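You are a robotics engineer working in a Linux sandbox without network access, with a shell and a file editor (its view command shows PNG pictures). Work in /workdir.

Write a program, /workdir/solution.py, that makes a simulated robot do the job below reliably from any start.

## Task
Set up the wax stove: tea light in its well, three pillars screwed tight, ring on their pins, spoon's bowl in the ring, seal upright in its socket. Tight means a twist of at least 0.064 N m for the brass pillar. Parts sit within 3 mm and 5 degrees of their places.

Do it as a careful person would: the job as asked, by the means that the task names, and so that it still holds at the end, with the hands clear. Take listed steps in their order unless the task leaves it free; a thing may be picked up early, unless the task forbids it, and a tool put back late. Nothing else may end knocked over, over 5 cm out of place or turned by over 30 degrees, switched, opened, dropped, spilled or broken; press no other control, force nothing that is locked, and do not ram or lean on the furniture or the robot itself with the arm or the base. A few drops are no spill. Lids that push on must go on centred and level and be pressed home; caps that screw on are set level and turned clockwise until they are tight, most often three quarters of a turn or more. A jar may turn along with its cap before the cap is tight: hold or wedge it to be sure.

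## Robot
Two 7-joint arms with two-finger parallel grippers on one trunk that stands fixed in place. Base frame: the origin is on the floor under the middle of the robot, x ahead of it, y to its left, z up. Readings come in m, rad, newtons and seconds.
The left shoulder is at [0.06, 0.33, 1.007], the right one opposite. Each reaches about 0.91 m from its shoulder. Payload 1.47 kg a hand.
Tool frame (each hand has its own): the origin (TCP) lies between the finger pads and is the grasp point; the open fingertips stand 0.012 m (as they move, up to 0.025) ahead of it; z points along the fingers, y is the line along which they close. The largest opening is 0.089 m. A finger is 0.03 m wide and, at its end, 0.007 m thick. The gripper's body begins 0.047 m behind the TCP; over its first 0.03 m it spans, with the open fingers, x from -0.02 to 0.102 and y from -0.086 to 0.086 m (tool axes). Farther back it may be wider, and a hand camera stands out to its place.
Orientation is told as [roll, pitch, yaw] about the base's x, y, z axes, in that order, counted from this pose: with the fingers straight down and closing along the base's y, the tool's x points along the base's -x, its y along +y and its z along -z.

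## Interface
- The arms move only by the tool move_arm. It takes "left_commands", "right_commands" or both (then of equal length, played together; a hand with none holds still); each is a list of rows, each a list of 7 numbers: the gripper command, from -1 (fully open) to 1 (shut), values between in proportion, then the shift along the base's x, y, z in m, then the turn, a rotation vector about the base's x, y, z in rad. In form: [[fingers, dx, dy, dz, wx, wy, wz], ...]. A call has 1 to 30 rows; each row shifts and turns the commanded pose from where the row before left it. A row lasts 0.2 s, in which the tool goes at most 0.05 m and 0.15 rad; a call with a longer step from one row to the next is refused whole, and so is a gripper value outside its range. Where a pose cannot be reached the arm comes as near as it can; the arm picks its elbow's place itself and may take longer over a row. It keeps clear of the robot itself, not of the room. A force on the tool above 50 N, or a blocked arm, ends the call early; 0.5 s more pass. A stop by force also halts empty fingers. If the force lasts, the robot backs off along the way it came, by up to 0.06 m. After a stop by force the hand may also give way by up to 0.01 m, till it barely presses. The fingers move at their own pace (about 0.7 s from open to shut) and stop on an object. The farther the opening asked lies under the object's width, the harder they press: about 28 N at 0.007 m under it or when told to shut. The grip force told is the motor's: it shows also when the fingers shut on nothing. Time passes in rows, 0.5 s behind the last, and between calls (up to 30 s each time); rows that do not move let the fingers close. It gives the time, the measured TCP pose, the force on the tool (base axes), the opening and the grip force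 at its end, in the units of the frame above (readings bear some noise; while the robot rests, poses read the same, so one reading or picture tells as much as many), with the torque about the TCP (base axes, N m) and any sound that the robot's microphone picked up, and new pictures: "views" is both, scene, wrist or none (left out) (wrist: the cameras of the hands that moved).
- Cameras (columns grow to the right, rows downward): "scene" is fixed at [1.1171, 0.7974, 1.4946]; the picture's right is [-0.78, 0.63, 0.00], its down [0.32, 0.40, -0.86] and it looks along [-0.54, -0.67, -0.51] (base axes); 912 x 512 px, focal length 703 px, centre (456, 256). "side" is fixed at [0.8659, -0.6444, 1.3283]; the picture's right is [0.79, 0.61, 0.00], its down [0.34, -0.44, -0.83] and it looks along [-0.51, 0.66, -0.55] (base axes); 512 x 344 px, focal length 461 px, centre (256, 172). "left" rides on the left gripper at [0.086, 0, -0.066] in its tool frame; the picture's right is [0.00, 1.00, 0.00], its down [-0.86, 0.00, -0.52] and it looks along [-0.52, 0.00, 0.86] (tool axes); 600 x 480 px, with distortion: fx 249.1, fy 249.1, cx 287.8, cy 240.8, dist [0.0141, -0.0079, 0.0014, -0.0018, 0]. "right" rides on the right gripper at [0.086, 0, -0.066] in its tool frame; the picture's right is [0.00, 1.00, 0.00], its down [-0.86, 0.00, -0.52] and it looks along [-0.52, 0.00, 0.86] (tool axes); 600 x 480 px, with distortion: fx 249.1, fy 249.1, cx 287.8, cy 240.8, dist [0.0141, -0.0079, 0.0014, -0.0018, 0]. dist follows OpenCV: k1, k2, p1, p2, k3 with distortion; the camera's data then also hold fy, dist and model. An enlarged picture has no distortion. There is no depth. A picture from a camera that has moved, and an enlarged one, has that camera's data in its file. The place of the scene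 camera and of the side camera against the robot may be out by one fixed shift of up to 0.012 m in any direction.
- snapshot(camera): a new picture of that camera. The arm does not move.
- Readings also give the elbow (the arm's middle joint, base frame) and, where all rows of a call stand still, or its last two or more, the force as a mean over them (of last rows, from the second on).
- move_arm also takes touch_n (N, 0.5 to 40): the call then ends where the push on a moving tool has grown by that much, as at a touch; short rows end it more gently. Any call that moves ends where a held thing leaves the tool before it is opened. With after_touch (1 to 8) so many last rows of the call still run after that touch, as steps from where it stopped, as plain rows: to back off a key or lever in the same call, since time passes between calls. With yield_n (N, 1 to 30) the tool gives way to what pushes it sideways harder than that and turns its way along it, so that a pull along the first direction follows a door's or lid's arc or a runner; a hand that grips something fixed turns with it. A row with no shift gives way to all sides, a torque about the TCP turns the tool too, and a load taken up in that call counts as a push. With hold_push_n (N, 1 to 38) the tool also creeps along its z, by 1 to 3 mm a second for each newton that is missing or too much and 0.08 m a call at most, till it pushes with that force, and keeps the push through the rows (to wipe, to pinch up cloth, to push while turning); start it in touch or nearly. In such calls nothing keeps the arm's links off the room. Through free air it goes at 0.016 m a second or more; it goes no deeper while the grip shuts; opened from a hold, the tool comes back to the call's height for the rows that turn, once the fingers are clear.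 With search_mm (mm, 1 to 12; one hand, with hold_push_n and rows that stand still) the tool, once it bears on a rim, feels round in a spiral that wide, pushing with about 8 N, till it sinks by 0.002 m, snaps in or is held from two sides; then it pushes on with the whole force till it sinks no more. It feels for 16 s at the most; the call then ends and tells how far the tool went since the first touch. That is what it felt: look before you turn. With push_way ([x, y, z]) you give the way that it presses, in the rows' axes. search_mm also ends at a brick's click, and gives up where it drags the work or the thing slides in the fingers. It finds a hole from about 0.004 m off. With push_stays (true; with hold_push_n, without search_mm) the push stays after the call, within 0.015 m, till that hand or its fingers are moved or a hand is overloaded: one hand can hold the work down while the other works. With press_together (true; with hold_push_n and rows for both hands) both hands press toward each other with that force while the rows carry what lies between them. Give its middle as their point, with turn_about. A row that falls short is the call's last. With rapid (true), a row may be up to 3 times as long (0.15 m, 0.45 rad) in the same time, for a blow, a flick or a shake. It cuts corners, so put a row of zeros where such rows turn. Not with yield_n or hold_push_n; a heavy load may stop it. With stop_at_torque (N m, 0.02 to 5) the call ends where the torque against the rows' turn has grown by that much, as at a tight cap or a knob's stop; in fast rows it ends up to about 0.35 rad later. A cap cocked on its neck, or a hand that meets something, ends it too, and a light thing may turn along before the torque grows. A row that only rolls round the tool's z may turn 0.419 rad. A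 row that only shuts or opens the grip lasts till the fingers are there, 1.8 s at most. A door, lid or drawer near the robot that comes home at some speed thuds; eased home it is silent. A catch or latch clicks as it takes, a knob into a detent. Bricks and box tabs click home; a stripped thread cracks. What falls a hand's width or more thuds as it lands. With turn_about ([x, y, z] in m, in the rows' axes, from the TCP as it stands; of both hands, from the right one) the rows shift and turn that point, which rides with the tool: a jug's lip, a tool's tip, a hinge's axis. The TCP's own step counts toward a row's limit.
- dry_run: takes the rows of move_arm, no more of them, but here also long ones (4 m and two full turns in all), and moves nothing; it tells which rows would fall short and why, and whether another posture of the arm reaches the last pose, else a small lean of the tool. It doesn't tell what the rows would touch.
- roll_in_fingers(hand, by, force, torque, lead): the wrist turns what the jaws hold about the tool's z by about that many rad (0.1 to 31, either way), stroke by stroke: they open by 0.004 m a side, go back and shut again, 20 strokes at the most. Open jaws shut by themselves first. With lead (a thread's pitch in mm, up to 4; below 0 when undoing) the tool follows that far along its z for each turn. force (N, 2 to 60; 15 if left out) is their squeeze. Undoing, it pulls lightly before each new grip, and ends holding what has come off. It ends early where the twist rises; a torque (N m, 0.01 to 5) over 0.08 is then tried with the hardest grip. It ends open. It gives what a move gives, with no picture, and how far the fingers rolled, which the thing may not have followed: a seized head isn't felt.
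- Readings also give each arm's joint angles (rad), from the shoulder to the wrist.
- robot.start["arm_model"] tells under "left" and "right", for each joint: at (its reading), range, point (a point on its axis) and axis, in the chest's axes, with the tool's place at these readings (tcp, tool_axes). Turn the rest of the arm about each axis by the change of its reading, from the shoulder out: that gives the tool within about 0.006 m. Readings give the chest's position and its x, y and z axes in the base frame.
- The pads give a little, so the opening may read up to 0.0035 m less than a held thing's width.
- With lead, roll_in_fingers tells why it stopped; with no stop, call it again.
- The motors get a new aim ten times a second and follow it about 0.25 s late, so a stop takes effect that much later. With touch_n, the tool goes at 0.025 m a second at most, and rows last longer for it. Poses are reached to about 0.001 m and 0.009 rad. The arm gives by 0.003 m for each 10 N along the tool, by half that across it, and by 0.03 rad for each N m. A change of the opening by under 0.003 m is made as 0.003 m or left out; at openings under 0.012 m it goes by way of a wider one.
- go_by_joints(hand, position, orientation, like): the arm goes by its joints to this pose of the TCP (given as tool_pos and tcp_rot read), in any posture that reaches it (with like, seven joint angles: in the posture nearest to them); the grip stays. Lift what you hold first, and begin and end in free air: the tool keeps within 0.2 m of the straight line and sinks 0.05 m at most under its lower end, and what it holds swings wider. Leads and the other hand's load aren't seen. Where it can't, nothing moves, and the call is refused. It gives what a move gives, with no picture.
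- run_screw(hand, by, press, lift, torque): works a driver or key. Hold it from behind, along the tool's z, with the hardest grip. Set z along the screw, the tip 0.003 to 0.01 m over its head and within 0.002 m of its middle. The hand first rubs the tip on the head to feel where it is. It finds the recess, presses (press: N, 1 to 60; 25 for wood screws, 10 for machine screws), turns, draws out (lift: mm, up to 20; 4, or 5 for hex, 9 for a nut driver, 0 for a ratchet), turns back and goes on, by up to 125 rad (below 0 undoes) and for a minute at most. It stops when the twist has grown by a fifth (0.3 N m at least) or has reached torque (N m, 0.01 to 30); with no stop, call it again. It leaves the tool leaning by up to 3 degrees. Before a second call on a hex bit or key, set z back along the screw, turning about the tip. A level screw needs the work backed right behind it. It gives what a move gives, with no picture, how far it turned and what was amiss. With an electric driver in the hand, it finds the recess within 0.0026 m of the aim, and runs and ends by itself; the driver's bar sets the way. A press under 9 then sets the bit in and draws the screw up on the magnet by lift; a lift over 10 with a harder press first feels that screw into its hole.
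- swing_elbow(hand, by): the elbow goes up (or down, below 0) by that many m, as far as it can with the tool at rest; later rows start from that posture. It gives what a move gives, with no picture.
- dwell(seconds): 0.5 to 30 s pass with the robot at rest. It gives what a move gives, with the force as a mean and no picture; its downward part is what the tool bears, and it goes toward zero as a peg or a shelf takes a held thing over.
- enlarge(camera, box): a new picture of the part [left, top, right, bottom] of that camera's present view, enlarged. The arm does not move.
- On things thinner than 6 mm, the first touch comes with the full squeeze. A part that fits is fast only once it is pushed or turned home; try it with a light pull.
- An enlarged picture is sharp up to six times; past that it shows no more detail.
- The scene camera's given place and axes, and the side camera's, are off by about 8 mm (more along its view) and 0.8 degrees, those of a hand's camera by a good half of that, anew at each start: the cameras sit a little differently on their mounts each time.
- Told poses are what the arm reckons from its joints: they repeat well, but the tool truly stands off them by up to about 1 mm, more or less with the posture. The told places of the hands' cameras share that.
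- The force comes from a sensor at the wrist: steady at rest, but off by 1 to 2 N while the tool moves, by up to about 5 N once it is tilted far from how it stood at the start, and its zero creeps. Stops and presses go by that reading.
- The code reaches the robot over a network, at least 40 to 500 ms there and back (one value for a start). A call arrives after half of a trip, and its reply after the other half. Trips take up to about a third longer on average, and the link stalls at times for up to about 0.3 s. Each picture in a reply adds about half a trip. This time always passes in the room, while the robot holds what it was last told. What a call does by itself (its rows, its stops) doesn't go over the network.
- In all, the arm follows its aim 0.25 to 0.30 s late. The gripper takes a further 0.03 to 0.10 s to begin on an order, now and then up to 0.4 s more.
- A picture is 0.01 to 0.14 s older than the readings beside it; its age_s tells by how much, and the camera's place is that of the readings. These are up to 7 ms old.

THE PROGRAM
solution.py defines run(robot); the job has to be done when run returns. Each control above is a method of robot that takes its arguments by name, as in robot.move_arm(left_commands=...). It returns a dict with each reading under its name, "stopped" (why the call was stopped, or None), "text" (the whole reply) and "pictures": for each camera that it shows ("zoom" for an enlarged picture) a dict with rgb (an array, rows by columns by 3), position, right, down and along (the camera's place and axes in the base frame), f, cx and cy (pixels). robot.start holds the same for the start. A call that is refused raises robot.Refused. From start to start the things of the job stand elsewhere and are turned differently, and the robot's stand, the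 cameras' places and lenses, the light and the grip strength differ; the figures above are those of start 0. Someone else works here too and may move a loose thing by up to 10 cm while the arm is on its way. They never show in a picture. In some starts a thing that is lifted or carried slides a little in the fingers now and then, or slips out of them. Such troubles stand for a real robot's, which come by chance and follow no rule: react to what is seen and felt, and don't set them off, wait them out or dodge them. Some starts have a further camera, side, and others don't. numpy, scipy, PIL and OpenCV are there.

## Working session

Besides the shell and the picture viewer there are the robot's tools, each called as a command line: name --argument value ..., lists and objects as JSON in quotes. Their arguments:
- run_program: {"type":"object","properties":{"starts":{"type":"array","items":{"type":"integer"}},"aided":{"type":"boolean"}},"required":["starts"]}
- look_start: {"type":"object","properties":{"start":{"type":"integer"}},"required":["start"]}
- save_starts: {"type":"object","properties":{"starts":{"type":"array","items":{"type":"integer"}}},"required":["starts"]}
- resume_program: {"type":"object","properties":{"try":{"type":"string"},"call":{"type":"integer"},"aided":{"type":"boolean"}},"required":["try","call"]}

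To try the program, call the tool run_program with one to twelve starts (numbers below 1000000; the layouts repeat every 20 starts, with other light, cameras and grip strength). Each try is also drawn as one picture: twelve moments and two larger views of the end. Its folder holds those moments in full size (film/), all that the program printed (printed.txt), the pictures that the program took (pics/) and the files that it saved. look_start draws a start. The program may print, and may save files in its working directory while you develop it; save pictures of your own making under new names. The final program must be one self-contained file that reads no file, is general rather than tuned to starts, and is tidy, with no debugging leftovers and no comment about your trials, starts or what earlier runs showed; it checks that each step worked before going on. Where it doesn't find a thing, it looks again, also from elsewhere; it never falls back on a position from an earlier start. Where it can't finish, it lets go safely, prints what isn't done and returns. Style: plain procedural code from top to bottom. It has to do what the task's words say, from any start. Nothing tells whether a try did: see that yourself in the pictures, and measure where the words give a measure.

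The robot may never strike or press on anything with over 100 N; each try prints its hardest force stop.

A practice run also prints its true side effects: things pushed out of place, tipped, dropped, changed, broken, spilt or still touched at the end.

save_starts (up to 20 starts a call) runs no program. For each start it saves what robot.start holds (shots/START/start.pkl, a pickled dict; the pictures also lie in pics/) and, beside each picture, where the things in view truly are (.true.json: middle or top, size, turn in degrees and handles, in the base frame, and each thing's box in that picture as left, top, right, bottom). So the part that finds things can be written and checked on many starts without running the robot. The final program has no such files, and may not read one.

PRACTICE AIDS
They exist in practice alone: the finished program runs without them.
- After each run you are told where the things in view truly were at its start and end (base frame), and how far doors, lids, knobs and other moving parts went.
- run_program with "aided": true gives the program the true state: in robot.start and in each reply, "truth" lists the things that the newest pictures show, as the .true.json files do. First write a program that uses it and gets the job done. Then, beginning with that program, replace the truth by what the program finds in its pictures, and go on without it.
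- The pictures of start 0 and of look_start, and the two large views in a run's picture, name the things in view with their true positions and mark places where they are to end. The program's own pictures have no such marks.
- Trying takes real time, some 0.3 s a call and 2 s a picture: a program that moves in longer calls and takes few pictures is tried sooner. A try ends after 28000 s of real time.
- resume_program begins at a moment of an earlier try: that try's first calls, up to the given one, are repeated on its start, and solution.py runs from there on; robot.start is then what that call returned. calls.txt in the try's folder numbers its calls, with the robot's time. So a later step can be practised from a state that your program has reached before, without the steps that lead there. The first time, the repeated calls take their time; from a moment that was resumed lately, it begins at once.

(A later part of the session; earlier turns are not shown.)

```bash
cd /workdir; wc -l src/*.py; cat dev/build.sh
```

```text
  101 src/a_head.py
  176 src/b_parts.py
  202 src/c_arm.py
  201 src/d_cam.py
  268 src/e_find.py
  172 src/f_plan.py
  367 src/g_steps.py
 1487 total
#!/bin/bash
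# build.sh [extra files]: dev build with hooks ; build.sh final : clean build
cd /workdir
if [ "$1" = final ]; then cat src/[a-y]_*.py > solution.py; else cat src/[a-y]_*.py dev/hook.py "$@" > solution.py; fi
python3 -m py_compile solution.py && wc -l solution.py; rm -rf __pycache__
```

```bash
cd /workdir; cat src/a_head.py src/b_parts.py src/c_arm.py
```

```text
"""Sets up the wax stove: tea light, three pillars, ring, spoon and seal.

Poses are 4 x 4 matrices in the robot's base frame. Lengths are in metres, except
where a table of a part's shape is marked as millimetres.
"""
from contextlib import suppress
from itertools import product
from types import SimpleNamespace

import cv2
import numpy as np
from scipy.optimize import least_squares
from scipy.spatial import KDTree
from scipy.spatial.transform import Rotation

MM = 0.001
X, Y, Z = np.eye(3)
inv = np.linalg.inv
norm = np.linalg.norm


class Unfinished(Exception):
    """The job cannot go on; the text says why."""


class Setback(Exception):
    """A step did not work, and may be begun again; the text says what was seen or felt."""


# ---------------------------------------------------------------- geometry

def unit(v):
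    return v / (norm(v, axis=-1, keepdims=True) + 1e-12)


def turn(v):
    return Rotation.from_rotvec(v).as_matrix()


def rotvec(R):
    return Rotation.from_matrix(R).as_rotvec()


def frame(place=(0, 0, 0), axes=np.eye(3)):
    T = np.eye(4)
    T[:3, :3], T[:3, 3] = axes, place
    return T


def spin(angle):
    return frame(axes=turn(angle * Z))


def nudge(x):
    return frame(x[:3], turn(x[3:]))


def apply(T, points):
    return np.asarray(points) @ T[:3, :3].T + T[:3, 3]


def raised(T, by):
    return frame(by * Z) @ T


def heading(v):
    return np.arctan2(v[1], v[0])


def angle_between(a, b):
    return np.arctan2(norm(np.cross(a, b)), a @ b)


def swing(a, b):
    """The shortest rotation vector that takes direction a to direction b."""
    return unit(np.cross(a, b)) * angle_between(a, b)


def circle(count, span=2 * np.pi):
    return np.arange(count) * span / count


def polar(radius, angle, height=0.0):
    return np.array([radius * np.cos(angle), radius * np.sin(angle), height])


def lathe(profile, at=(0, 0, 0), count=48):
    """Points of a turned shape about z, from (radius, height) pairs in millimetres."""
    return np.array([polar(r, a, h) for r, h in profile for a in circle(count)]) * MM + at


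def rod(profile, height, count=24):
    """Points of a turned shape about a line along x, from (radius, x) pairs in millimetres."""
    return lathe(profile, count=count)[:, [2, 0, 1]] + height * MM * Z


def block(xs, ys, zs):
    """Points of a box, from coordinates in millimetres."""
    return np.array([[x, y, z] for x in xs for y in ys for z in zs]) * MM


# ---------------------------------------------------------------- the parts

THIRDS = np.radians([90, 210, 330])
WELL = np.array([-42 * MM, 0, 0])
SOCKET = np.array([58 * MM, 0, 0])
STUDS = [WELL + polar(29 * MM, a) for a in THIRDS]
CUP = np.array([-55, -48, 0]) * MM
HOOP = np.array([55, 35, 0]) * MM
SLAB_HEIGHT = 22 * MM
WELL_DEPTH = 5 * MM
SOCKET_DEPTH = 10 * MM
STUD_HEIGHT = 8 * MM
PILLAR_HEIGHT = 50.5 * MM
RING_HEIGHT = 7 * MM


def piece(points, channel=None, sign=0, kind="solid", lip=0):
    """A convex piece of a part, inside which sign * channel is higher than around it.

    Solid pieces together make the part's silhouette. A "face" is a flat mark on the
    part's top, a "bore" a hole of which the near edge shows, and a "top" a flat top
    of which the far edges show. A lip, so many millimetres wide, shows a second edge.
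    """
    return SimpleNamespace(points=points, channel=channel, sign=sign, kind=kind, lip=lip * MM)


SHAPES = {
    "base": [piece(lathe([(21.24, 0)], WELL), "yellow", 1, "face"),
             piece(lathe([(14.63, 0)], SOCKET), "yellow", 1, "face"),
             piece(block((-100.1, 100.1), (-50.1, 50.1), (0,)), "marble", 1, "top")]
    + [piece(lathe([(2.45, 0), (2.45, 6.76), (1.44, 8)], at, 24), "yellow", 1) for at in STUDS],
    "tea light": [piece(lathe([(19.1, 0), (19.1, 16)]), lip=1.2), piece(lathe([(19.1, 16)]), kind="face", lip=1.2)],
    "pillar": [piece(lathe([(5.9, 0), (5.9, 50.5)]), "yellow", 1),
               piece(lathe([(2.55, 50.5), (2.55, 54), (1.4, 56.6)], count=24), "yellow", 1)],
    "ring": [piece(lathe([(38.9, 0), (38.9, 7)], count=96), "yellow", 1),
             piece(lathe([(16.65, 7)]), "yellow", -1, "bore")]
    + [piece(lathe([(2.96, 7)], polar(29 * MM, a), 24), "light", -1, "face") for a in THIRDS],
    "spoon": [piece(lathe([(20.93, 0), (20.93, 1.7)]), "red", 1),
              piece(lathe([(14.97, 1.7)]), "red", 1, "face"),
              piece(block((19, 48), (-3.57, 3.57), (0.4, 1.6)), "red", 1),
              piece(rod([(4.44, 46.3), (5.85, 51.1), (6.24, 101.1), (2.86, 106)], 3.1), "brown", 1),
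              piece(lathe([(15.8 * np.cos(a), 1.7 - 14.8 * np.sin(a))
                           for a in np.linspace(0.1, 1.5, 7)], count=24), "red", 1)],
    "seal": [piece(lathe([(12.3, 0), (12.3, 11.2), (7, 14)]), "yellow", 1),
             piece(lathe([(6.6, 14), (6.6, 21)], count=24), "yellow", 1),
             piece(lathe([(7.1, 21), (7.7, 26), (7.7, 28), (6.05, 33)], count=24), "brown", 1),
             piece(lathe([(6.05, 33), (6.5, 40), (7.9, 48)], count=24), "brown", 1),
             piece(lathe([(7.9, 48), (10.3, 56), (11.85, 62), (11.85, 68), (11.7, 74),
                          (8.7, 79), (4, 83.6)], count=32), "brown", 1)],
    "tray": [piece(block((-90, 90), (-80, 80), [16]), kind="face"),
             piece(block((-86, 86), (-76, 76), [16]), kind="face")],
}


def mark(channel, contrast, inside, outside, flanks=False):
    """Pairs of points on and beside a part, between which a channel differs by about so much."""
    return SimpleNamespace(channel=channel, contrast=contrast, inside=inside, outside=outside, flanks=flanks)


def flank_mark(channel, contrast, inside, outside, heights):
    """A mark on a turned part, which lies on its two flanks from wherever it is seen."""
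    return mark(channel, contrast, *(block((-r, r), [0], heights) for r in (inside, outside)), flanks=True)


def round_mark(channel, contrast, inside, outside, heights, at=(0, 0, 0), count=8):
    return mark(channel, contrast, *(lathe([(r, h) for h in heights], at, count)
                                     for r in (inside, outside)))


def border(x, y, z):
    """Points along the four sides of a level rectangle, from its half sizes in millimetres."""
    return np.vstack([block((-x, x), (-30, 0, 30), (z,)), block((-70, -25, 25, 70), (-y, y), (z,))])


# The first mark of each part is a round one; the search begins with that alone.
MARKS = {
    "base": [round_mark("marble", -0.3, 7, 23, [0], SOCKET),
             mark("marble", 0.25, border(92, 42, 0), border(112, 62, -10)),
             round_mark("marble", -0.3, 18, 30, [0], WELL)],
    "tea light": [round_mark("marble", 0.3, 14, 26, [16]),
                  round_mark("marble", 0.3, 6, 23, [16], count=12)],
    "pillar": [round_mark("yellow", 0.35, 0, 11, [25]),
               flank_mark("yellow", 0.35, 2, 10, range(3, 50, 9)),
               mark("yellow", 0.35, block([0], [0], (1, 51)), block([0], [0], (-15, 67)))],
    "ring": [round_mark("yellow", 0.35, 34, 46, [7]),
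             round_mark("yellow", 0.35, 22, 11, [7]),
             mark("light", -0.4, *(np.array([polar(r, a, 7) for a in THIRDS]) * MM for r in (29, 22)))],
    "spoon": [round_mark("red", 0.25, 15, 27, [1]),
              mark("brown", 0.25, block((56, 70, 84, 98), (0, 0), (3,)),
                   block((56, 70, 84, 98), (-12, 12), (3,))),
              mark("red", 0.25, block((28, 40), (0, 0), (1,)), block((28, 40), (-10, 10), (1,)))],
    "seal": [round_mark("yellow", 0.35, 8, 19, [8]),
             flank_mark("brown", 0.25, 2, 13, (26, 33, 40, 47)),
             flank_mark("brown", 0.25, 6, 17, (56, 63, 70, 77))],
    "tray": [round_mark("red", 0.1, 0, 12, [16], (-88 * MM, -78 * MM, 0)),
             mark("red", 0.1, border(88, 78, 16), border(100, 90, 10)),
             mark("red", 0.1, border(88, 78, 16), border(74, 64, 10))],
    "fittings": [round_mark("red", 0.1, 19.5, 32, [26], CUP),
                 round_mark("red", 0.1, 15.5, 0, [14], HOOP)],
}


def tipped(angles, count):
    return [turn(a * Z) @ turn(b * Y) for a in circle(count) for b in angles]


STANDING = [np.eye(3)]
LYING = tipped(np.radians([60, 75, 90, 105]), 48)
ATTITUDES = {
    "base": [turn(a * Z) for a in circle(120)],
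    "tea light": STANDING,
    "pillar": STANDING + LYING,
    "ring": [R @ turn(a * Z) for R in STANDING + tipped([0.4], 8) for a in circle(24, 2 * np.pi / 3)],
    "spoon": tipped((-0.3, -0.1, 0.1, 0.3), 72),
    "seal": STANDING + LYING,
    "tray": [turn(a * Z) for a in circle(180)],
}


def disc(radius, height):
    return lathe([(r, height) for r in np.linspace(0, radius, 5)], count=32)


def upstand(radius, heights, at=(0, 0, 0), count=12):
    return lathe([(radius, h) for h in heights], at, count)


# Points all over each thing, for keeping the hand clear of it.
BODIES = {
    "slab": block(np.arange(-100, 101, 2.5), np.arange(-50, 51, 2.5), [0]),
    "studs": np.vstack([upstand(2.5, (4, 8), at) for at in STUDS]),
    "peg": upstand(2.5, (4, 8)),
    "tea light": np.vstack([disc(19.1, 16), upstand(19.1, (0, 8), count=32)]),
    "pillar": np.vstack([upstand(6, np.arange(0, 51, 5)), upstand(2, [56.6])]),
    "ring": lathe(product((17, 24, 31, 39), (0, 7))),
    "spoon": np.vstack([disc(21, 1.7), disc(8, -13), block(range(21, 47, 4), (-3.6, 3.6), [1.6]),
                        rod([(6, x) for x in range(46, 107, 4)], 3.1, 8)]),
    "seal": np.vstack([part.points for part in SHAPES["seal"]]),
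    "tray floor": block(np.arange(-85, 86, 2.5), np.arange(-75, 76, 2.5), [8]),
    "tray": np.vstack([block((-90, -86, 86, 90), range(-80, 81, 4), (10, 16)),
                       block(range(-90, 91, 4), (-80, -76, 76, 80), (10, 16))]),
    "fittings": np.vstack([lathe(product((17, 22), (14, 20, 26)), CUP, 32),
                           lathe(product((13.5, 18), [14]), HOOP, 32),
                           block((-21, -15), range(-58, -37, 4), (14, 20, 26)),
                           block((-66.5, -61.5, -18.5, -13.5), range(-2, 59, 4), (14, 20))]),
}


def hold(point, width, leans, beyonds, along=None, aside=0, cost=0, drop=0):
    """A way to take a part, in millimetres: the fingers close on a point with their tips beyond it.

    They close from any side, or across the axis `along`. The tool leans about the line
    along which they close, and has the point by `aside` toward the lower edge of its fingers.
    Where the fingertips come to rest before the part does, it is let go by `drop` too high.
    """
    return SimpleNamespace(point=np.array(point) * MM, width=width * MM, along=along, cost=cost,
                           leans=sorted({s * a for a in leans for s in (-1, 1)}),
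                           beyonds=np.array(beyonds) * MM, aside=aside * MM, drop=drop * MM)


SCREW_HOLD = 45 * MM
HOLDS = {
    "tea light": [hold(12 * Z, 38, (0, 0.25), (5, 2), aside=7)],
    "pillar": [hold(45 * Z, 11.8, [0], [24.9]), hold(45 * Z, 11.8, [0], [24.9], aside=10, cost=4),
               hold(40 * Z, 11.8, (0.3, 0.6), [12], cost=3)],
    "ring": [hold(3.5 * Z, 77.6, [0], [6]), hold(3.5 * Z, 77.6, (0, 0.2), [2.5], cost=6)],
    "spoon": [hold((x, 0, 3.1), 12, (0, 0.25, 0.5), (7, 4, 2.5), X, cost=(x - 64) / 25)
              for x in (64, 78, 92, 104)]
    + [hold(0.85 * Z, 41.8, [0], [4], aside=5, cost=8, drop=3.2)],
    "seal": [hold(67 * Z, 23.7, (0, 0.3, 0.6), [14])],
}
HOLDS_LYING = {
    "pillar": [hold(h * Z, 11.8, (0.45, 0.6, 0.8, 1.0), (3, 1.5), Z, 11, (40 - h) / 10) for h in (40, 28, 16)],
    "seal": [hold(66 * Z, 23.7, (0.45, 0.6, 0.8, 1.0), (7, 4), Z, 8),
             hold(35 * Z, 13, (0.45, 0.6, 0.8, 1.0), (4, 2), Z, 11, cost=2)],
}
# ---------------------------------------------------------------- the arms

SIDE = {"left": 1, "right": -1}
OTHER = {"left": "right", "right": "left"}
DOWN = np.diag([-1.0, 1.0, -1.0])
OPEN = 0.089
WRIST_BACK, WRIST_ASIDE = 0.247, 0.076
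FULL_STRETCH = 0.645
CRUISE = 0.115
EASY_POSTURE = [0.3, -0.7, -0.3, 2.3, -0.2, 1.5, -1.4]


def call(job, control, **arguments):
    reply = getattr(job.robot, control)(**arguments)
    if "left_tool_pos" in reply:
        job.now, job.settled = reply, control == "dwell"
    return reply


def settle(job):
    if not job.settled:
        call(job, "dwell", seconds=0.5)


def tool(job, hand):
    axes = Rotation.from_euler("xyz", job.now[hand + "_tcp_rot"]).as_matrix() @ DOWN
    return frame(job.now[hand + "_tool_pos"], axes)


def gap(job, hand):
    return job.now[hand + "_finger_gap"]


def fingertip(opening):
    """How far the fingertips stand ahead of the TCP; the fingers swing on a linkage."""
    return np.sqrt(0.055 ** 2 - (opening / 2 - 0.009) ** 2) - 0.030


def hand_boxes(opening):
    """The low and high corners of boxes round the half of the hand at y > 0, in the tool frame."""
    half, tip = opening / 2 / MM, fingertip(opening) / MM
    return np.array([[(-15, half, tip - 7), (15, half + 7.5, tip)],
                     [(-15, half, tip - 38), (15, half + 14, tip - 7)],
                     [(-20, half, -47), (20, half + 26, tip - 36)],
                     [(-20, 0, -77), (102, 86, -47)],
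                     [(-55, 0, -260), (110, 86, -77)]]) * MM


def hand_corners(opening):
    corners = np.array([c for box in hand_boxes(opening) for c in product(*box.T)])
    return np.vstack([corners, corners * [1, -1, 1]])


def bearing(job, hand, place):
    return heading(place - job.shoulder[hand])


def stretch(job, hand, T):
    """The distance from shoulder to wrist that a tool pose needs."""
    way = T[:3, 3] - WRIST_BACK * T[:3, 2] - job.shoulder[hand]
    along = way @ T[:3, 2]
    return np.hypot(norm(way - along * T[:3, 2]) - WRIST_ASIDE, along)


def lean_and_twist(job, hand, T, near=np.pi):
    """A tool pose's lean from the plumb line, and its twist.

    The twist is the tool's yaw counted from the bearing of the shoulder, in the way
    that the last joint turns; that joint's stops lie near 0 and 2 pi.
    """
    lean = swing(-Z, T[:3, 2])
    upright = turn(-lean) @ T[:3, :3] @ DOWN
    twist = SIDE[hand] * (heading(upright[:, 0]) - bearing(job, hand, T[:3, 3]))
    return lean, (twist - near + np.pi) % (2 * np.pi) + near - np.pi


def posed(job, hand, place, twist, lean=(0, 0, 0)):
    yaw = bearing(job, hand, place) + SIDE[hand] * twist
    return frame(place, turn(lean) @ turn(yaw * Z) @ DOWN)


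def eased(job, hand, T, pivot):
    """The pose, leaned outward about the pivot as far as it takes to bring it within reach."""
    axis = unit(np.cross(T[:3, 3] - job.shoulder[hand], Z))
    for angle in np.arange(0, 0.9, 0.03):
        leaned = frame(pivot, turn(angle * axis)) @ frame(-pivot) @ T
        if stretch(job, hand, leaned) < FULL_STRETCH - 4 * MM:
            break
    return leaned


def overhead(job, hand, T, points):
    """The pose above T at which the tool's points are higher than all things on the table."""
    above = raised(T, max(0, job.table + CRUISE - apply(T, points)[:, 2].min()))
    return eased(job, hand, above, above[:3, 3])


def path(job, hand, start, goal, twists, step=0.045, angle=0.14):
    """Poses along a straight line. The twists at its ends are taken nearest to the given ones."""
    lean0, twist0 = lean_and_twist(job, hand, start, twists[0])
    lean1, twist1 = lean_and_twist(job, hand, goal, twists[1])
    yaw0 = bearing(job, hand, start[:3, 3]) + SIDE[hand] * twist0
    yaw1 = bearing(job, hand, goal[:3, 3]) + SIDE[hand] * twist1
    way = goal[:3, 3] - start[:3, 3]
    count = int(max(norm(way) / step, (abs(yaw1 - yaw0) + norm(lean1 - lean0)) / angle)) + 1
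    return [frame(start[:3, 3] + s * way,
                  turn(lean0 + s * (lean1 - lean0)) @ turn((yaw0 + s * (yaw1 - yaw0)) * Z) @ DOWN)
            for s in np.linspace(0, 1, count + 1)]


def rows_along(job, hand, poses):
    return [[job.grip[hand], *map(float, np.r_[b[:3, 3] - a[:3, 3], rotvec(b[:3, :3] @ a[:3, :3].T)])]
            for a, b in zip(poses, poses[1:])]


def twist_now(job, hand):
    return lean_and_twist(job, hand, tool(job, hand), job.now[hand + "_joint angles"][6] + np.pi)[1]


def play(job, hand, rows, **options):
    """Plays the rows, and tells why they were stopped. A part that is lost on the way is a setback."""
    for first in range(0, len(rows), 30):
        reply = call(job, "move_arm", **{hand + "_commands": rows[first:first + 30]}, **options)
        if job.load[hand] and gap(job, hand) < job.load[hand].width - 5 * MM:
            name, job.load[hand] = job.load[hand].name, None
            job.loose[name].insert(0, frame(np.r_[tool(job, hand)[:2, 3], job.table]))
            raise Setback(f"the {name} left the fingers")
        if reply["stopped"]:
            return reply["stopped"]
    return None


def move(job, hand, goal, step=0.045, unwind=False, **options):
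    """Goes straight to the goal; with unwind, the long way round if the last joint needs that."""
    twist = twist_now(job, hand)
    poses = path(job, hand, tool(job, hand), goal, (twist, np.pi if unwind else twist), step)
    return play(job, hand, rows_along(job, hand, poses), **options)


def carried_points(job, hand):
    load = job.load[hand]
    corners = hand_corners(gap(job, hand))
    return np.vstack([corners, apply(load.held, BODIES[load.name])]) if load else corners


def rise(job, hand):
    start = tool(job, hand)
    above = overhead(job, hand, start, carried_points(job, hand))
    if above[2, 3] > start[2, 3] + 3 * MM:
        move(job, hand, above, 0.03)


def travel(job, hand, goal):
    """Takes the tool to the pose above the goal, over all things on the table."""
    rise(job, hand)
    points = carried_points(job, hand)
    start, end = tool(job, hand), overhead(job, hand, goal, points)
    way = path(job, hand, start, end, (twist_now(job, hand), np.pi))
    dip = job.table + CRUISE - min(apply(T, points)[:, 2].min() for T in way)
    if dip > 8 * MM:
        move(job, hand, raised(start, dip))
        end = raised(end, dip)
    stopped = move(job, hand, end, 0.035 if job.load[hand] else 0.048, unwind=True)
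    if stopped:
        raise Setback(f"the {hand} arm was stopped on its way: {stopped}")


def park(job, hand):
    if hand not in job.parked:
        travel(job, hand, posed(job, hand, np.array([0.33, 0.42 * SIDE[hand], job.table + 0.32]), 1.5))
        job.parked.add(hand)


def take_turn(job, hand):
    """Clears the other arm out of the way, and unwinds this one if its upper joints near their stops."""
    park(job, OTHER[hand])
    joints = job.now[hand + "_joint angles"]
    if not job.load[hand] and max(abs(joints[0]), abs(joints[2])) > 2.1:
        park(job, hand)
        with suppress(job.robot.Refused):
            call(job, "go_by_joints", hand=hand, position=list(job.now[hand + "_tool_pos"]),
                 orientation=list(job.now[hand + "_tcp_rot"]), like=EASY_POSTURE)
    job.parked.discard(hand)


def set_fingers(job, hand, opening):
    job.grip[hand] = float(np.clip(1 - 2 * opening / OPEN, -1, 1))
    play(job, hand, [[job.grip[hand], 0, 0, 0, 0, 0, 0]])


def trim(job, hand, goal, point, within):
    """Takes out the arm's own sticking, till a point on the tool is at its goal."""
    for tries in range(4):
        settle(job)
        miss = apply(goal, point) - apply(tool(job, hand), point)
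        if norm(miss) > 5 * MM:
            raise Setback(f"the {hand} arm did not get where it should")
        if tries == 3 or norm(miss[:2]) < within and abs(miss[2]) < 2 * within:
            return
        play(job, hand, [[job.grip[hand], *(0.6 * miss).tolist(), 0, 0, 0]])
```

```bash
cd /workdir; cat src/d_cam.py src/e_find.py
```

```text
# ---------------------------------------------------------------- pictures

LENS = frame([0.086, 0, -0.066], turn(-0.5436 * Y) @ turn(np.pi / 2 * Z))
LEAST_FALL = {"marble": 0.08, "yellow": 0.08, "red": 0.03, "light": 0.06, "brown": 0.04}
LEAST_CHANGE = 0.035


def channels(rgb):
    """Maps in which the materials stand out, whatever the brightness."""
    smooth = cv2.GaussianBlur(rgb.astype(np.float32), (0, 0), 0.9)
    red, green, blue = np.moveaxis(smooth, 2, 0)
    r, g, b = np.log(red + 8), np.log(green + 8), np.log(blue + 8)
    light = (r + g + b) / 3
    return {"colour": smooth, "yellow": g - b, "red": r - g, "light": light, "brown": r - g - 0.3 * light,
            "marble": (1.5 * blue - 0.5 * red) / (np.percentile(green, 90) + 1)}


def look(job, hand, point, radius):
    """An enlarged picture of a ball round the point, from where the hand is."""
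    settle(job)
    lens = job.lens[hand]
    height, width = lens["rgb"].shape[:2]
    x, y, z = apply(inv(tool(job, hand) @ LENS @ job.mount[hand]), point)
    z = max(z, 0.03)
    half = np.array([width, height]) * np.clip(lens["f"] * radius / z / height, 1 / 12, 0.5)
    middle = np.clip(np.array([x, y]) / z * lens["f"] + [lens["cx"], lens["cy"]],
                     half, [width, height] - half)
    box = [int(round(v)) for v in (*(middle - half), *(middle + half))]
    picture = call(job, "enlarge", camera=hand, box=box)["pictures"]["zoom"]
    axes = np.array([picture["right"], picture["down"], picture["along"]]).T
    wrist = frame(job.now[hand + "_tool_pos"], turn(rotvec(axes)) @ LENS[:3, :3].T)
    view = SimpleNamespace(wrist=wrist, pose=wrist @ LENS @ job.mount[hand], f=picture["f"],
                           centre=np.array([picture["cx"], picture["cy"]]) - 0.5,
                           maps=channels(picture["rgb"]))
    blank_fingers(view, gap(job, hand))
    return view


def blank_fingers(view, opening):
    for points in finger_shapes(opening):
        corners = hull(view, apply(view.wrist, points))[1].round().astype(np.int32)
        for image in view.maps.values():
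            cv2.fillConvexPoly(image, corners, [np.nan] * 3)


def finger_shapes(opening):
    """Convex outlines of the fingers, their links and the gripper's body, in the tool frame."""
    half, tip = opening / 2 / MM, fingertip(opening) / MM
    shapes = [block((-30, 30), (-60, 60), (-47, -80))]
    for side in (-1, 1):
        shapes.append(np.vstack([
            block((-15, 15), (side * half, side * (half + 7)), (tip,)),
            block((-15, 15), (side * half, side * (half + 12)), (tip - 38,))]))
        shapes.append(np.vstack([
            block((-19, 19), (side * (half + 3), side * (half + 24)), (tip - 36, tip - 60)),
            block((-19, 19), (side * 10, side * 48), (-60,))]))
    return shapes


def project(view, points):
    seen = (points - view.pose[:3, 3]) @ view.pose[:3, :3]
    return seen[..., :2] / np.maximum(seen[..., 2:], MM) * view.f + view.centre


def sample(image, pixels):
    """The image's values at rows of pixels; not a number where it shows nothing."""
    pixels = np.clip(pixels, -9, 9999).astype(np.float32)
    return np.vstack([cv2.remap(image, pixels[first:first + 30000], None, cv2.INTER_LINEAR,
                                borderValue=[np.nan] * 3) for first in range(0, len(pixels), 30000)])


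def hull(view, points):
    """The corners of a convex shape's outline: their indices, and their pixels."""
    pixels = project(view, points)
    corners = cv2.convexHull(pixels.astype(np.float32), returnPoints=False)[:, 0]
    return corners, pixels[corners]


def covered(view, points, pixels, margin):
    corners = hull(view, points)[1]
    outward = unit((np.roll(corners, -1, 0) - corners)[:, ::-1] * [1, -1])
    return (pixels @ outward.T - (corners * outward).sum(1) < margin).all(1)


def outline(view, points):
    """Evenly spread points on a convex shape's outline, and its outward normals in the picture."""
    corners, pixels = hull(view, points)
    sides = np.roll(pixels, -1, 0) - pixels
    ends = np.r_[0, np.cumsum(norm(sides, axis=1) + 1e-6)]
    count = int(np.clip(ends[-1] / 5, 12, 100))
    marks = (np.arange(count) + 0.5) * ends[-1] / count
    side = np.searchsorted(ends, marks) - 1
    share = ((marks - ends[side]) / np.diff(ends)[side])[:, None]
    spots = points[corners[side]] * (1 - share) + points[np.roll(corners, -1)[side]] * share
    return spots, unit(sides[side][:, ::-1] * [1, -1])


def visible_outlines(view, shape, T, hidden):
    """For each piece of a shape at pose T, the points of its outline that the view can show."""
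    eye = view.pose[:3, 3]
    placed = [apply(T, part.points) for part in shape]
    for part, points in zip(shape, placed):
        spots, normals = outline(view, points)
        pixels = project(view, spots)
        keep = np.ones(len(spots), bool)
        if part.kind == "solid":
            for other, other_points in zip(shape, placed):
                if other is not part and other.kind == "solid":
                    keep &= ~covered(view, other_points, pixels + normals, 0.5)
        else:
            keep &= (eye - spots) @ T[:3, 2] > 0.15 * norm(eye - spots, axis=1)
        if part.kind == "bore":
            keep &= ((spots - points.mean(0)) * (eye - spots)).sum(1) > 0
        if part.kind == "top":
            share = apply(inv(T), spots)[:, :2] / part.points.max(0)[:2]
            beyond = share * apply(inv(T), eye)[:2] / part.points.max(0)[:2]
            keep &= ((abs(share) > 0.999) & (beyond < 1)).any(1) & (abs(share).min(1) < 0.8)
        for other_points in hidden:
            keep &= ~covered(view, other_points, pixels, 2.0) | (spots[:, 2] > other_points[:, 2].max() - 2 * MM)
        if keep.any():
            yield part, spots[keep], normals[keep]


def pixel_size(view, spots):
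    return max(np.median(apply(inv(view.pose), spots)[:, 2]), 0.03) / view.f


def edge_profiles(view, part, spots, normals, steps):
    """Across an outline: how fast the colour changes, and how much that is like the piece's edge."""
    across = project(view, spots)[:, None] + normals[:, None] * steps[:, None]
    along = (normals[:, ::-1] * [1, -1])[:, None]
    colour = np.mean([sample(view.maps["colour"], across + s * along) for s in (-2, 0, 2)], 0)
    change = norm(colour[:, 3:-1] - colour[:, 1:-3], axis=2)
    strength = change / (norm(colour[:, 2:-2], axis=2) + 40) / LEAST_CHANGE
    if part.channel:
        values = part.sign * sample(view.maps[part.channel], across)
        strength = np.minimum(strength, (values[:, :-4] - values[:, 4:]) / LEAST_FALL[part.channel])
    return change, strength


def find_edges(view, part, spots, normals, reach):
    """Searches across an outline for the piece's edge: its offsets, where found, where in view."""
    size = pixel_size(view, spots)
    half = int((reach + part.lip) / size) + 2
    steps = np.arange(-half - 3, half + 4.0)
    change, strength = edge_profiles(view, part, spots, normals, steps)
    shown = np.isfinite(strength[:, half - 1:half + 4]).all(1)
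    before, at, after = change[:, :-2], change[:, 1:-1], change[:, 2:]
    peaks = (at >= before) & (at > after) & (strength[:, 1:-1] > 1)
    strength = np.where(peaks, strength[:, 1:-1], 0)
    for step in range(2, int(part.lip / size) + 1):
        strength[:, :-step] *= ~peaks[:, step:]
    merit = strength / (strength + 1.5) * (1 - 0.6 * (steps[3:-3] / half) ** 2)
    best = np.arange(len(spots)), merit.argmax(1)
    bend = np.minimum(before[best] - 2 * at[best] + after[best], -1e-9)
    offset = steps[3:-3][best[1]] + 0.5 * (before[best] - after[best]) / bend
    return offset * size, shown & (merit[best] > 0), shown


def fit(views, shape, T, spread, reaches, basis=None, hidden=(), least=12):
    """Moves a shape from pose T till its outlines lie on the edges in the views.

    spread is how far it may plausibly shift and turn along the axes of basis (its own
    frame if none is given); each outline may also seem a little too wide or too narrow.
    Gives the pose and the share of the outlines that is matched. That share is not a
    number, and so neither high nor low, where less than least points of them are in view.
    """
    basis = T if basis is None else basis
    local, x, matched = inv(basis) @ T, np.zeros(6), 0.0
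    for reach in np.array(reaches) * MM:
        slopes, offsets, blurs, total = [], [], [], 0
        for view in views:
            for part, spots, normals in visible_outlines(view, shape, T, list(hidden)):
                offset, found, shown = find_edges(view, part, spots, normals, reach)
                seen = apply(inv(view.pose), spots)
                push = np.c_[normals, -(normals * seen[:, :2] / seen[:, 2:]).sum(1)]
                push = push @ view.pose[:3, :3].T @ basis[:3, :3]
                arm = apply(inv(basis), spots) - x[:3]
                slopes.append(np.c_[push, np.cross(arm, push)][found])
                offsets.append(offset[found])
                blurs.append(np.hypot(0.35 * MM, pixel_size(view, spots)))
                total += shown.sum()
        counts = list(map(len, offsets))
        if total < least:
            return basis @ local, np.nan
        if sum(counts) < 8:
            return T, 0.0
        J = np.c_[np.vstack(slopes), np.repeat(np.eye(len(counts)), counts, 0)]
        r, blur, step = np.concatenate(offsets), np.repeat(blurs, counts), np.zeros(J.shape[1])
        prior = np.r_[spread, 0.6 * np.array(blurs)] ** -2.0
        pull = prior * np.r_[x, np.zeros(len(counts))]
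        for share in (1, 0.5, 0.3, 0.2, 0.2):
            softness = np.maximum(share * reach, 0.4 * blur)
            weight = 0.3 / (1 + ((r - J @ step) / softness) ** 2) / np.maximum(blur, 0.5 * reach) ** 2
            step = np.linalg.solve((J.T * weight) @ J + np.diag(prior), (J.T * weight) @ r - pull)
        x = np.r_[x[:3] + step[:3], rotvec(turn(step[3:6]) @ turn(x[3:]))]
        T = basis @ nudge(x) @ local
        matched = (abs(r - J[:, :6] @ step[:6]) < np.maximum(blur, 0.4 * reach)).sum() / total
    return T, matched


# ---------------------------------------------------------------- finding things

COUNT = {"base": 1, "tray": 2, "tea light": 1, "pillar": 3, "ring": 1, "spoon": 1, "seal": 1}
ZONES = np.array([(0.55, 0.0), (0.55, 0.25), (0.53, -0.24), (0.5, 0.48), (0.5, -0.48),
                  (0.72, 0.16), (0.72, -0.16)])
SIGHT = {"tea light": 0.035, "pillar": 0.04, "ring": 0.055, "spoon": 0.08, "seal": 0.055}
HINTED, SEEN, SURE = 0.2, 0.42, 0.75
JOLTS = [s * v for v in np.diag([0.004] * 3 + [0.14] * 2 + [0.07])[::-1] for s in (1, -1)]
END_FOR_END = frame(PILLAR_HEIGHT * Z, turn(np.pi * X))
MATCHED = 0.5


def likeness(views, m, places, axes):
    """How well the views show a mark of a part at each of the places and axes; 1 is best."""
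    pairs = []
    for view in views:
        into_view = view.pose[:3, :3].T
        origins = ((places - view.pose[:3, 3]) @ into_view.T).astype(np.float32)
        turned = (into_view @ axes).astype(np.float32)
        if m.flanks:
            turned[..., 0] = unit(np.cross(origins, turned[..., 2]))
        values = []
        for points in (m.inside, m.outside):
            seen = origins[:, None] + (turned @ points.T.astype(np.float32)).swapaxes(-1, -2)
            pixels = seen[..., :2] / np.maximum(seen[..., 2:], MM) * view.f + view.centre
            values.append(sample(view.maps[m.channel], pixels))
        pairs.append(np.clip((values[0] - values[1]) / m.contrast, -1, 1))
    pairs = np.hstack(pairs)
    return np.nansum(pairs, 1) / np.maximum(np.isfinite(pairs).sum(1), 0.7 * pairs.shape[1])


def candidates(views, name, spot, radius, heights):
    """Rough poses of a part whose first mark lies near the spot at one of the heights, best first."""
    first, *others = MARKS[name]
    middle = first.inside.mean(0)
    steps = np.arange(-radius, radius, 3 * MM)
    places = np.stack(np.meshgrid(spot[0] + steps, spot[1] + steps, heights), -1).reshape(-1, 3)
    scores = likeness(views, first, places - middle, np.eye(3))
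    best = np.argsort(-scores)[:1000]
    axes = np.tile(ATTITUDES[name], (len(best), 1, 1))
    places, scores = (np.repeat(a[best], len(ATTITUDES[name]), 0) for a in (places, scores))
    for m in others:
        scores = scores + likeness(views, m, places - axes @ middle, axes)
        best = np.argsort(-scores)[:20000]
        places, axes, scores = places[best], axes[best], scores[best]
    found = []
    while len(found) < 3 + 2 * COUNT[name] and len(scores) and scores[0] > 0.35 * len(MARKS[name]):
        found.append(frame(places[0] - axes[0] @ middle, axes[0]))
        rest = norm(places - places[0], axis=1) > 12 * MM
        places, axes, scores = places[rest], axes[rest], scores[rest]
    return found


def lying(T):
    return T[2, 2] < 0.7


def standing(name, T):
    return name in ("tea light", "pillar", "seal") and angle_between(T[:3, 2], Z) < 0.13


def middle_of(name, T):
    return apply(T, SHAPES[name][0].points.mean(0))


def centre_of(name, T):
    return apply(T, (BODIES[name].min(0) + BODIES[name].max(0)) / 2)


def solids(name, T):
    return [apply(T, part.points) for part in SHAPES[name] if part.kind == "solid"]


def on_the_stove(job, but=None):
    return [points for name, T in job.done if T is not but for points in solids(name, job.base @ T)]


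def still_loose(job, name):
    return COUNT[name] - sum(other == name for other, _ in job.done)


def fit_loose(job, views, name, T, reaches=(6, 4, 3, 2, 1.5, 1.2)):
    """Fits a part that rests by itself; a turned part that is nearly upright stands plumb."""
    plumb, pivot = standing(name, T), frame(middle_of(name, T))
    if plumb:
        T = pivot @ frame(axes=turn(swing(T[:3, 2], Z))) @ inv(pivot) @ T
    tilt = 0.004 if plumb else 0.02 if name in ("base", "tray") else 0.15
    spread = [0.01, 0.01, 0.001 if name == "tray" else 0.01, tilt, tilt, 0.15]
    return fit(views, SHAPES[name], T, spread, reaches, pivot, [] if name == "base" else on_the_stove(job))


def rated_fit(job, views, name, T):
    """How much the views show a loose part near pose T, and its fitted pose."""
    T, matched = fit_loose(job, views, name, T)
    sunk = min(apply(T, part.points)[:, 2].min() for part in SHAPES[name]) < job.table - 5 * MM
    if sunk or any(norm(middle_of(name, T - job.base @ P)) < 8 * MM for other, P in job.done if other == name):
        return 0, T
    alike = np.mean([likeness(views, m, T[None, :3, 3], T[None, :3, :3]) for m in MARKS[name]])
    return np.nan_to_num(matched) * alike, T


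def best_fit(job, views, name, rating, T):
    """Fits a part again from poses round a doubtful one, since a fit may catch on a wrong edge."""
    for jolt in JOLTS:
        if rating < SURE:
            pivot = frame(middle_of(name, T))
            new_rating, U = rated_fit(job, views, name, pivot @ nudge(jolt) @ inv(pivot) @ T)
            if new_rating > rating + 0.03:
                rating, T = new_rating, U
    return rating, T


def right_way_round(job, views, T):
    """The pose of a lying pillar, whose ends differ only by the pin."""
    return max((fit_loose(job, views, "pillar", U) for U in (T, T @ END_FOR_END)), key=lambda f: f[1])[0]


def distinct(name, rated, count):
    """The best of the rated poses that lie apart from each other, best first."""
    kept = []
    for rating, T in sorted(rated, key=lambda r: -r[0]):
        apart = min([norm(middle_of(name, T - U)) for _, U in kept], default=1)
        if rating > HINTED and apart > {"tray": 0.15, "pillar": 0.011}.get(name, 0.022):
            kept.append((rating, T))
    return kept[:count]


def detect(job, views, name, spot, radius):
    """Ratings and poses of what looks like a part near the spot that is not yet in its place."""
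    highest = 95 if name in ("ring", "spoon") and job.done else 52
    rests = {"tray": [16], "base": range(4, 46, 6)}.get(name, range(5, highest, 6))
    count = still_loose(job, name)
    rated = [rated_fit(job, views, name, T)
             for T in candidates(views, name, spot, radius, job.table + np.array(rests) * MM)]
    if name in job.loose:
        rated = [best_fit(job, views, name, *r) for r in distinct(name, rated, count + 1)]
    if name == "pillar":
        rated = [(rating, right_way_round(job, views, T) if lying(T) else T) for rating, T in rated]
    return distinct(name, rated, count)


def view_from(job, hand, point, radius, twist, distance, pitch=0.0):
    """Brings the hand's camera to bear on a point, and takes a picture."""
    axes = posed(job, hand, point, twist)[:3, :3] @ turn(pitch * Y)
    for away in distance + np.arange(0, 0.2, 0.02):
        T = eased(job, hand, frame(point - axes @ apply(LENS, away * Z), axes), point)
        if apply(T, carried_points(job, hand))[:, 2].min() > job.table + CRUISE:
            break
    travel(job, hand, T)
    return look(job, hand, point, radius)


def two_views(job, hand, point, radius, twists):
    take_turn(job, hand)
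    if gap(job, hand) < 0.08:
        rise(job, hand)
        set_fingers(job, hand, OPEN)
    order = sorted(twists, key=lambda t: abs(t - twist_now(job, hand)))
    return [view_from(job, hand, point, radius, t, 0.14 + radius) for t in order]


def nearer_hand(spot):
    return "left" if spot[1] > 0 else "right"


def take_note(job, name, rated):
    """Notes where parts of a kind were seen anew, keeps the places of the others, and gives the new ones."""
    fresh = [T for rating, T in rated if rating > SEEN]
    unseen = [T for T in job.loose[name] if all(norm(centre_of(name, T - U)) > 0.012 for U in fresh)]
    job.loose[name] = (fresh + unseen)[:still_loose(job, name)]
    return fresh


def survey(job, hand, spot, radius, twists):
    """Looks at a part of the table from two sides, and notes anew what lies there."""
    views = two_views(job, hand, np.r_[spot[:2], job.table + 0.02], radius, twists)
    rated = {name: detect(job, views, name, spot, radius) for name in job.loose if still_loose(job, name)}
    for name in rated:
        take_note(job, name, rated[name])
    return views, rated


def note_trays(job, views, spot, radius):
    for T in [T for rating, T in detect(job, views, "tray", spot, radius) if rating > 0.3]:
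        job.fixed += [("tray", T), ("tray floor", T)]
        for U in (T, T @ spin(np.pi)):
            if np.mean([likeness(views, m, U[None, :3, 3], U[:3, :3]) for m in MARKS["fittings"]]) > 0.3:
                job.fixed.append(("fittings", U))


def search_plan(job, last_seen):
    """Where to look, how wide and from which sides: at the last places first, then all over."""
    aside = 0.9 * (job.setbacks % 3)
    for spot in last_seen:
        yield spot, 0.16, (1.0 + aside, 2.7 + aside)
    for twists in ((0.6, 2.4), (3.6, 5.4)):
        for spot in sorted(ZONES, key=lambda z: norm(z - last_seen[0][:2]) if last_seen else 0):
            yield spot, 0.22, twists


def find(job, name):
    """Gives views that show loose parts of a kind, and their poses; what does not stand gets a close look."""
    for spot, radius, twists in search_plan(job, [centre_of(name, T) for T in job.loose[name]]):
        hand = nearer_hand(spot)
        views, rated = survey(job, hand, spot, radius, twists)
        plain = [T for rating, T in rated[name] if rating > SEEN and standing(name, T)]
        if plain:
            return views, plain
        for _, T in rated[name]:
            spot, radius = centre_of(name, T), SIGHT[name] + 0.02
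            views = two_views(job, hand, spot, radius, twists)
            fresh = take_note(job, name, detect(job, views, name, spot, radius))
            if fresh:
                return views, fresh
    raise Unfinished(f"the {name} is nowhere to be seen")


def find_base(job, hand):
    last_seen = [] if job.base is None else [job.base[:3, 3]]
    for spot, radius, twists in search_plan(job, last_seen):
        views = two_views(job, hand, np.r_[spot[:2], job.table + 0.02], radius, twists)
        found = detect(job, views, "base", spot, radius + 0.06)
        if found:
            job.base = found[0][1]
            return
    raise Unfinished("the stove's base is nowhere to be seen")


def calibrate(job, hand):
    """Finds how the camera sits on its mount, from views of the base; tells whether that worked."""
    take_turn(job, hand)
    sights, spread = [], [0.02] * 3 + [0.03] * 3
    for twist, pitch, distance in ((0.6, -0.35, 0.22), (0.6, 0.15, 0.22), (1.7, 0, 0.2),
                                   (2.9, 0.35, 0.22), (2.9, -0.2, 0.22)):
        view = view_from(job, hand, job.base[:3, 3], 0.115, twist, distance, pitch)
        T, _ = fit([view], SHAPES["base"][:3], job.base, spread, (14, 10, 7, 5, 3, 2))
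        T, matched = fit([view], SHAPES["base"], T, spread, (2, 1, 0.6, 0.5))
        if matched > MATCHED:
            sights.append((view.wrist @ LENS, inv(view.pose) @ T))

    def misses(x):
        errors = [inv(job.base @ nudge(x[6:])) @ camera @ nudge(x[:6]) @ seen for camera, seen in sights]
        return np.concatenate([np.r_[e[:3, 3], 0.2 * rotvec(e[:3, :3])] for e in errors]) / MM

    if len(sights) < 4:
        return False
    solution = least_squares(misses, np.zeros(12), x_scale=MM, loss="cauchy", f_scale=0.3)
    if solution.fun.std() > 0.6:
        return False
    job.mount[hand], job.base = nudge(solution.x[:6]), job.base @ nudge(solution.x[6:])
    job.table = apply(job.base, block((-90, 90), (-40, 40), [0]))[:, 2].min() - SLAB_HEIGHT
    return True


def get_bearings(job):
    """Finds the base, calibrates both hand cameras on it, and takes stock of the table."""
    for hand, zone in (("right", ZONES[2]), ("left", ZONES[1])):
        for attempt in range(4):
            if attempt or job.base is None:
                find_base(job, hand)
            if calibrate(job, hand):
                break
        else:
            raise Unfinished(f"the {hand} camera's views of the base do not agree")
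        spot = zone + [0, job.base[1, 3]]
        note_trays(job, survey(job, hand, spot, 0.22, (0.6, 2.4))[0], spot, 0.22)
```

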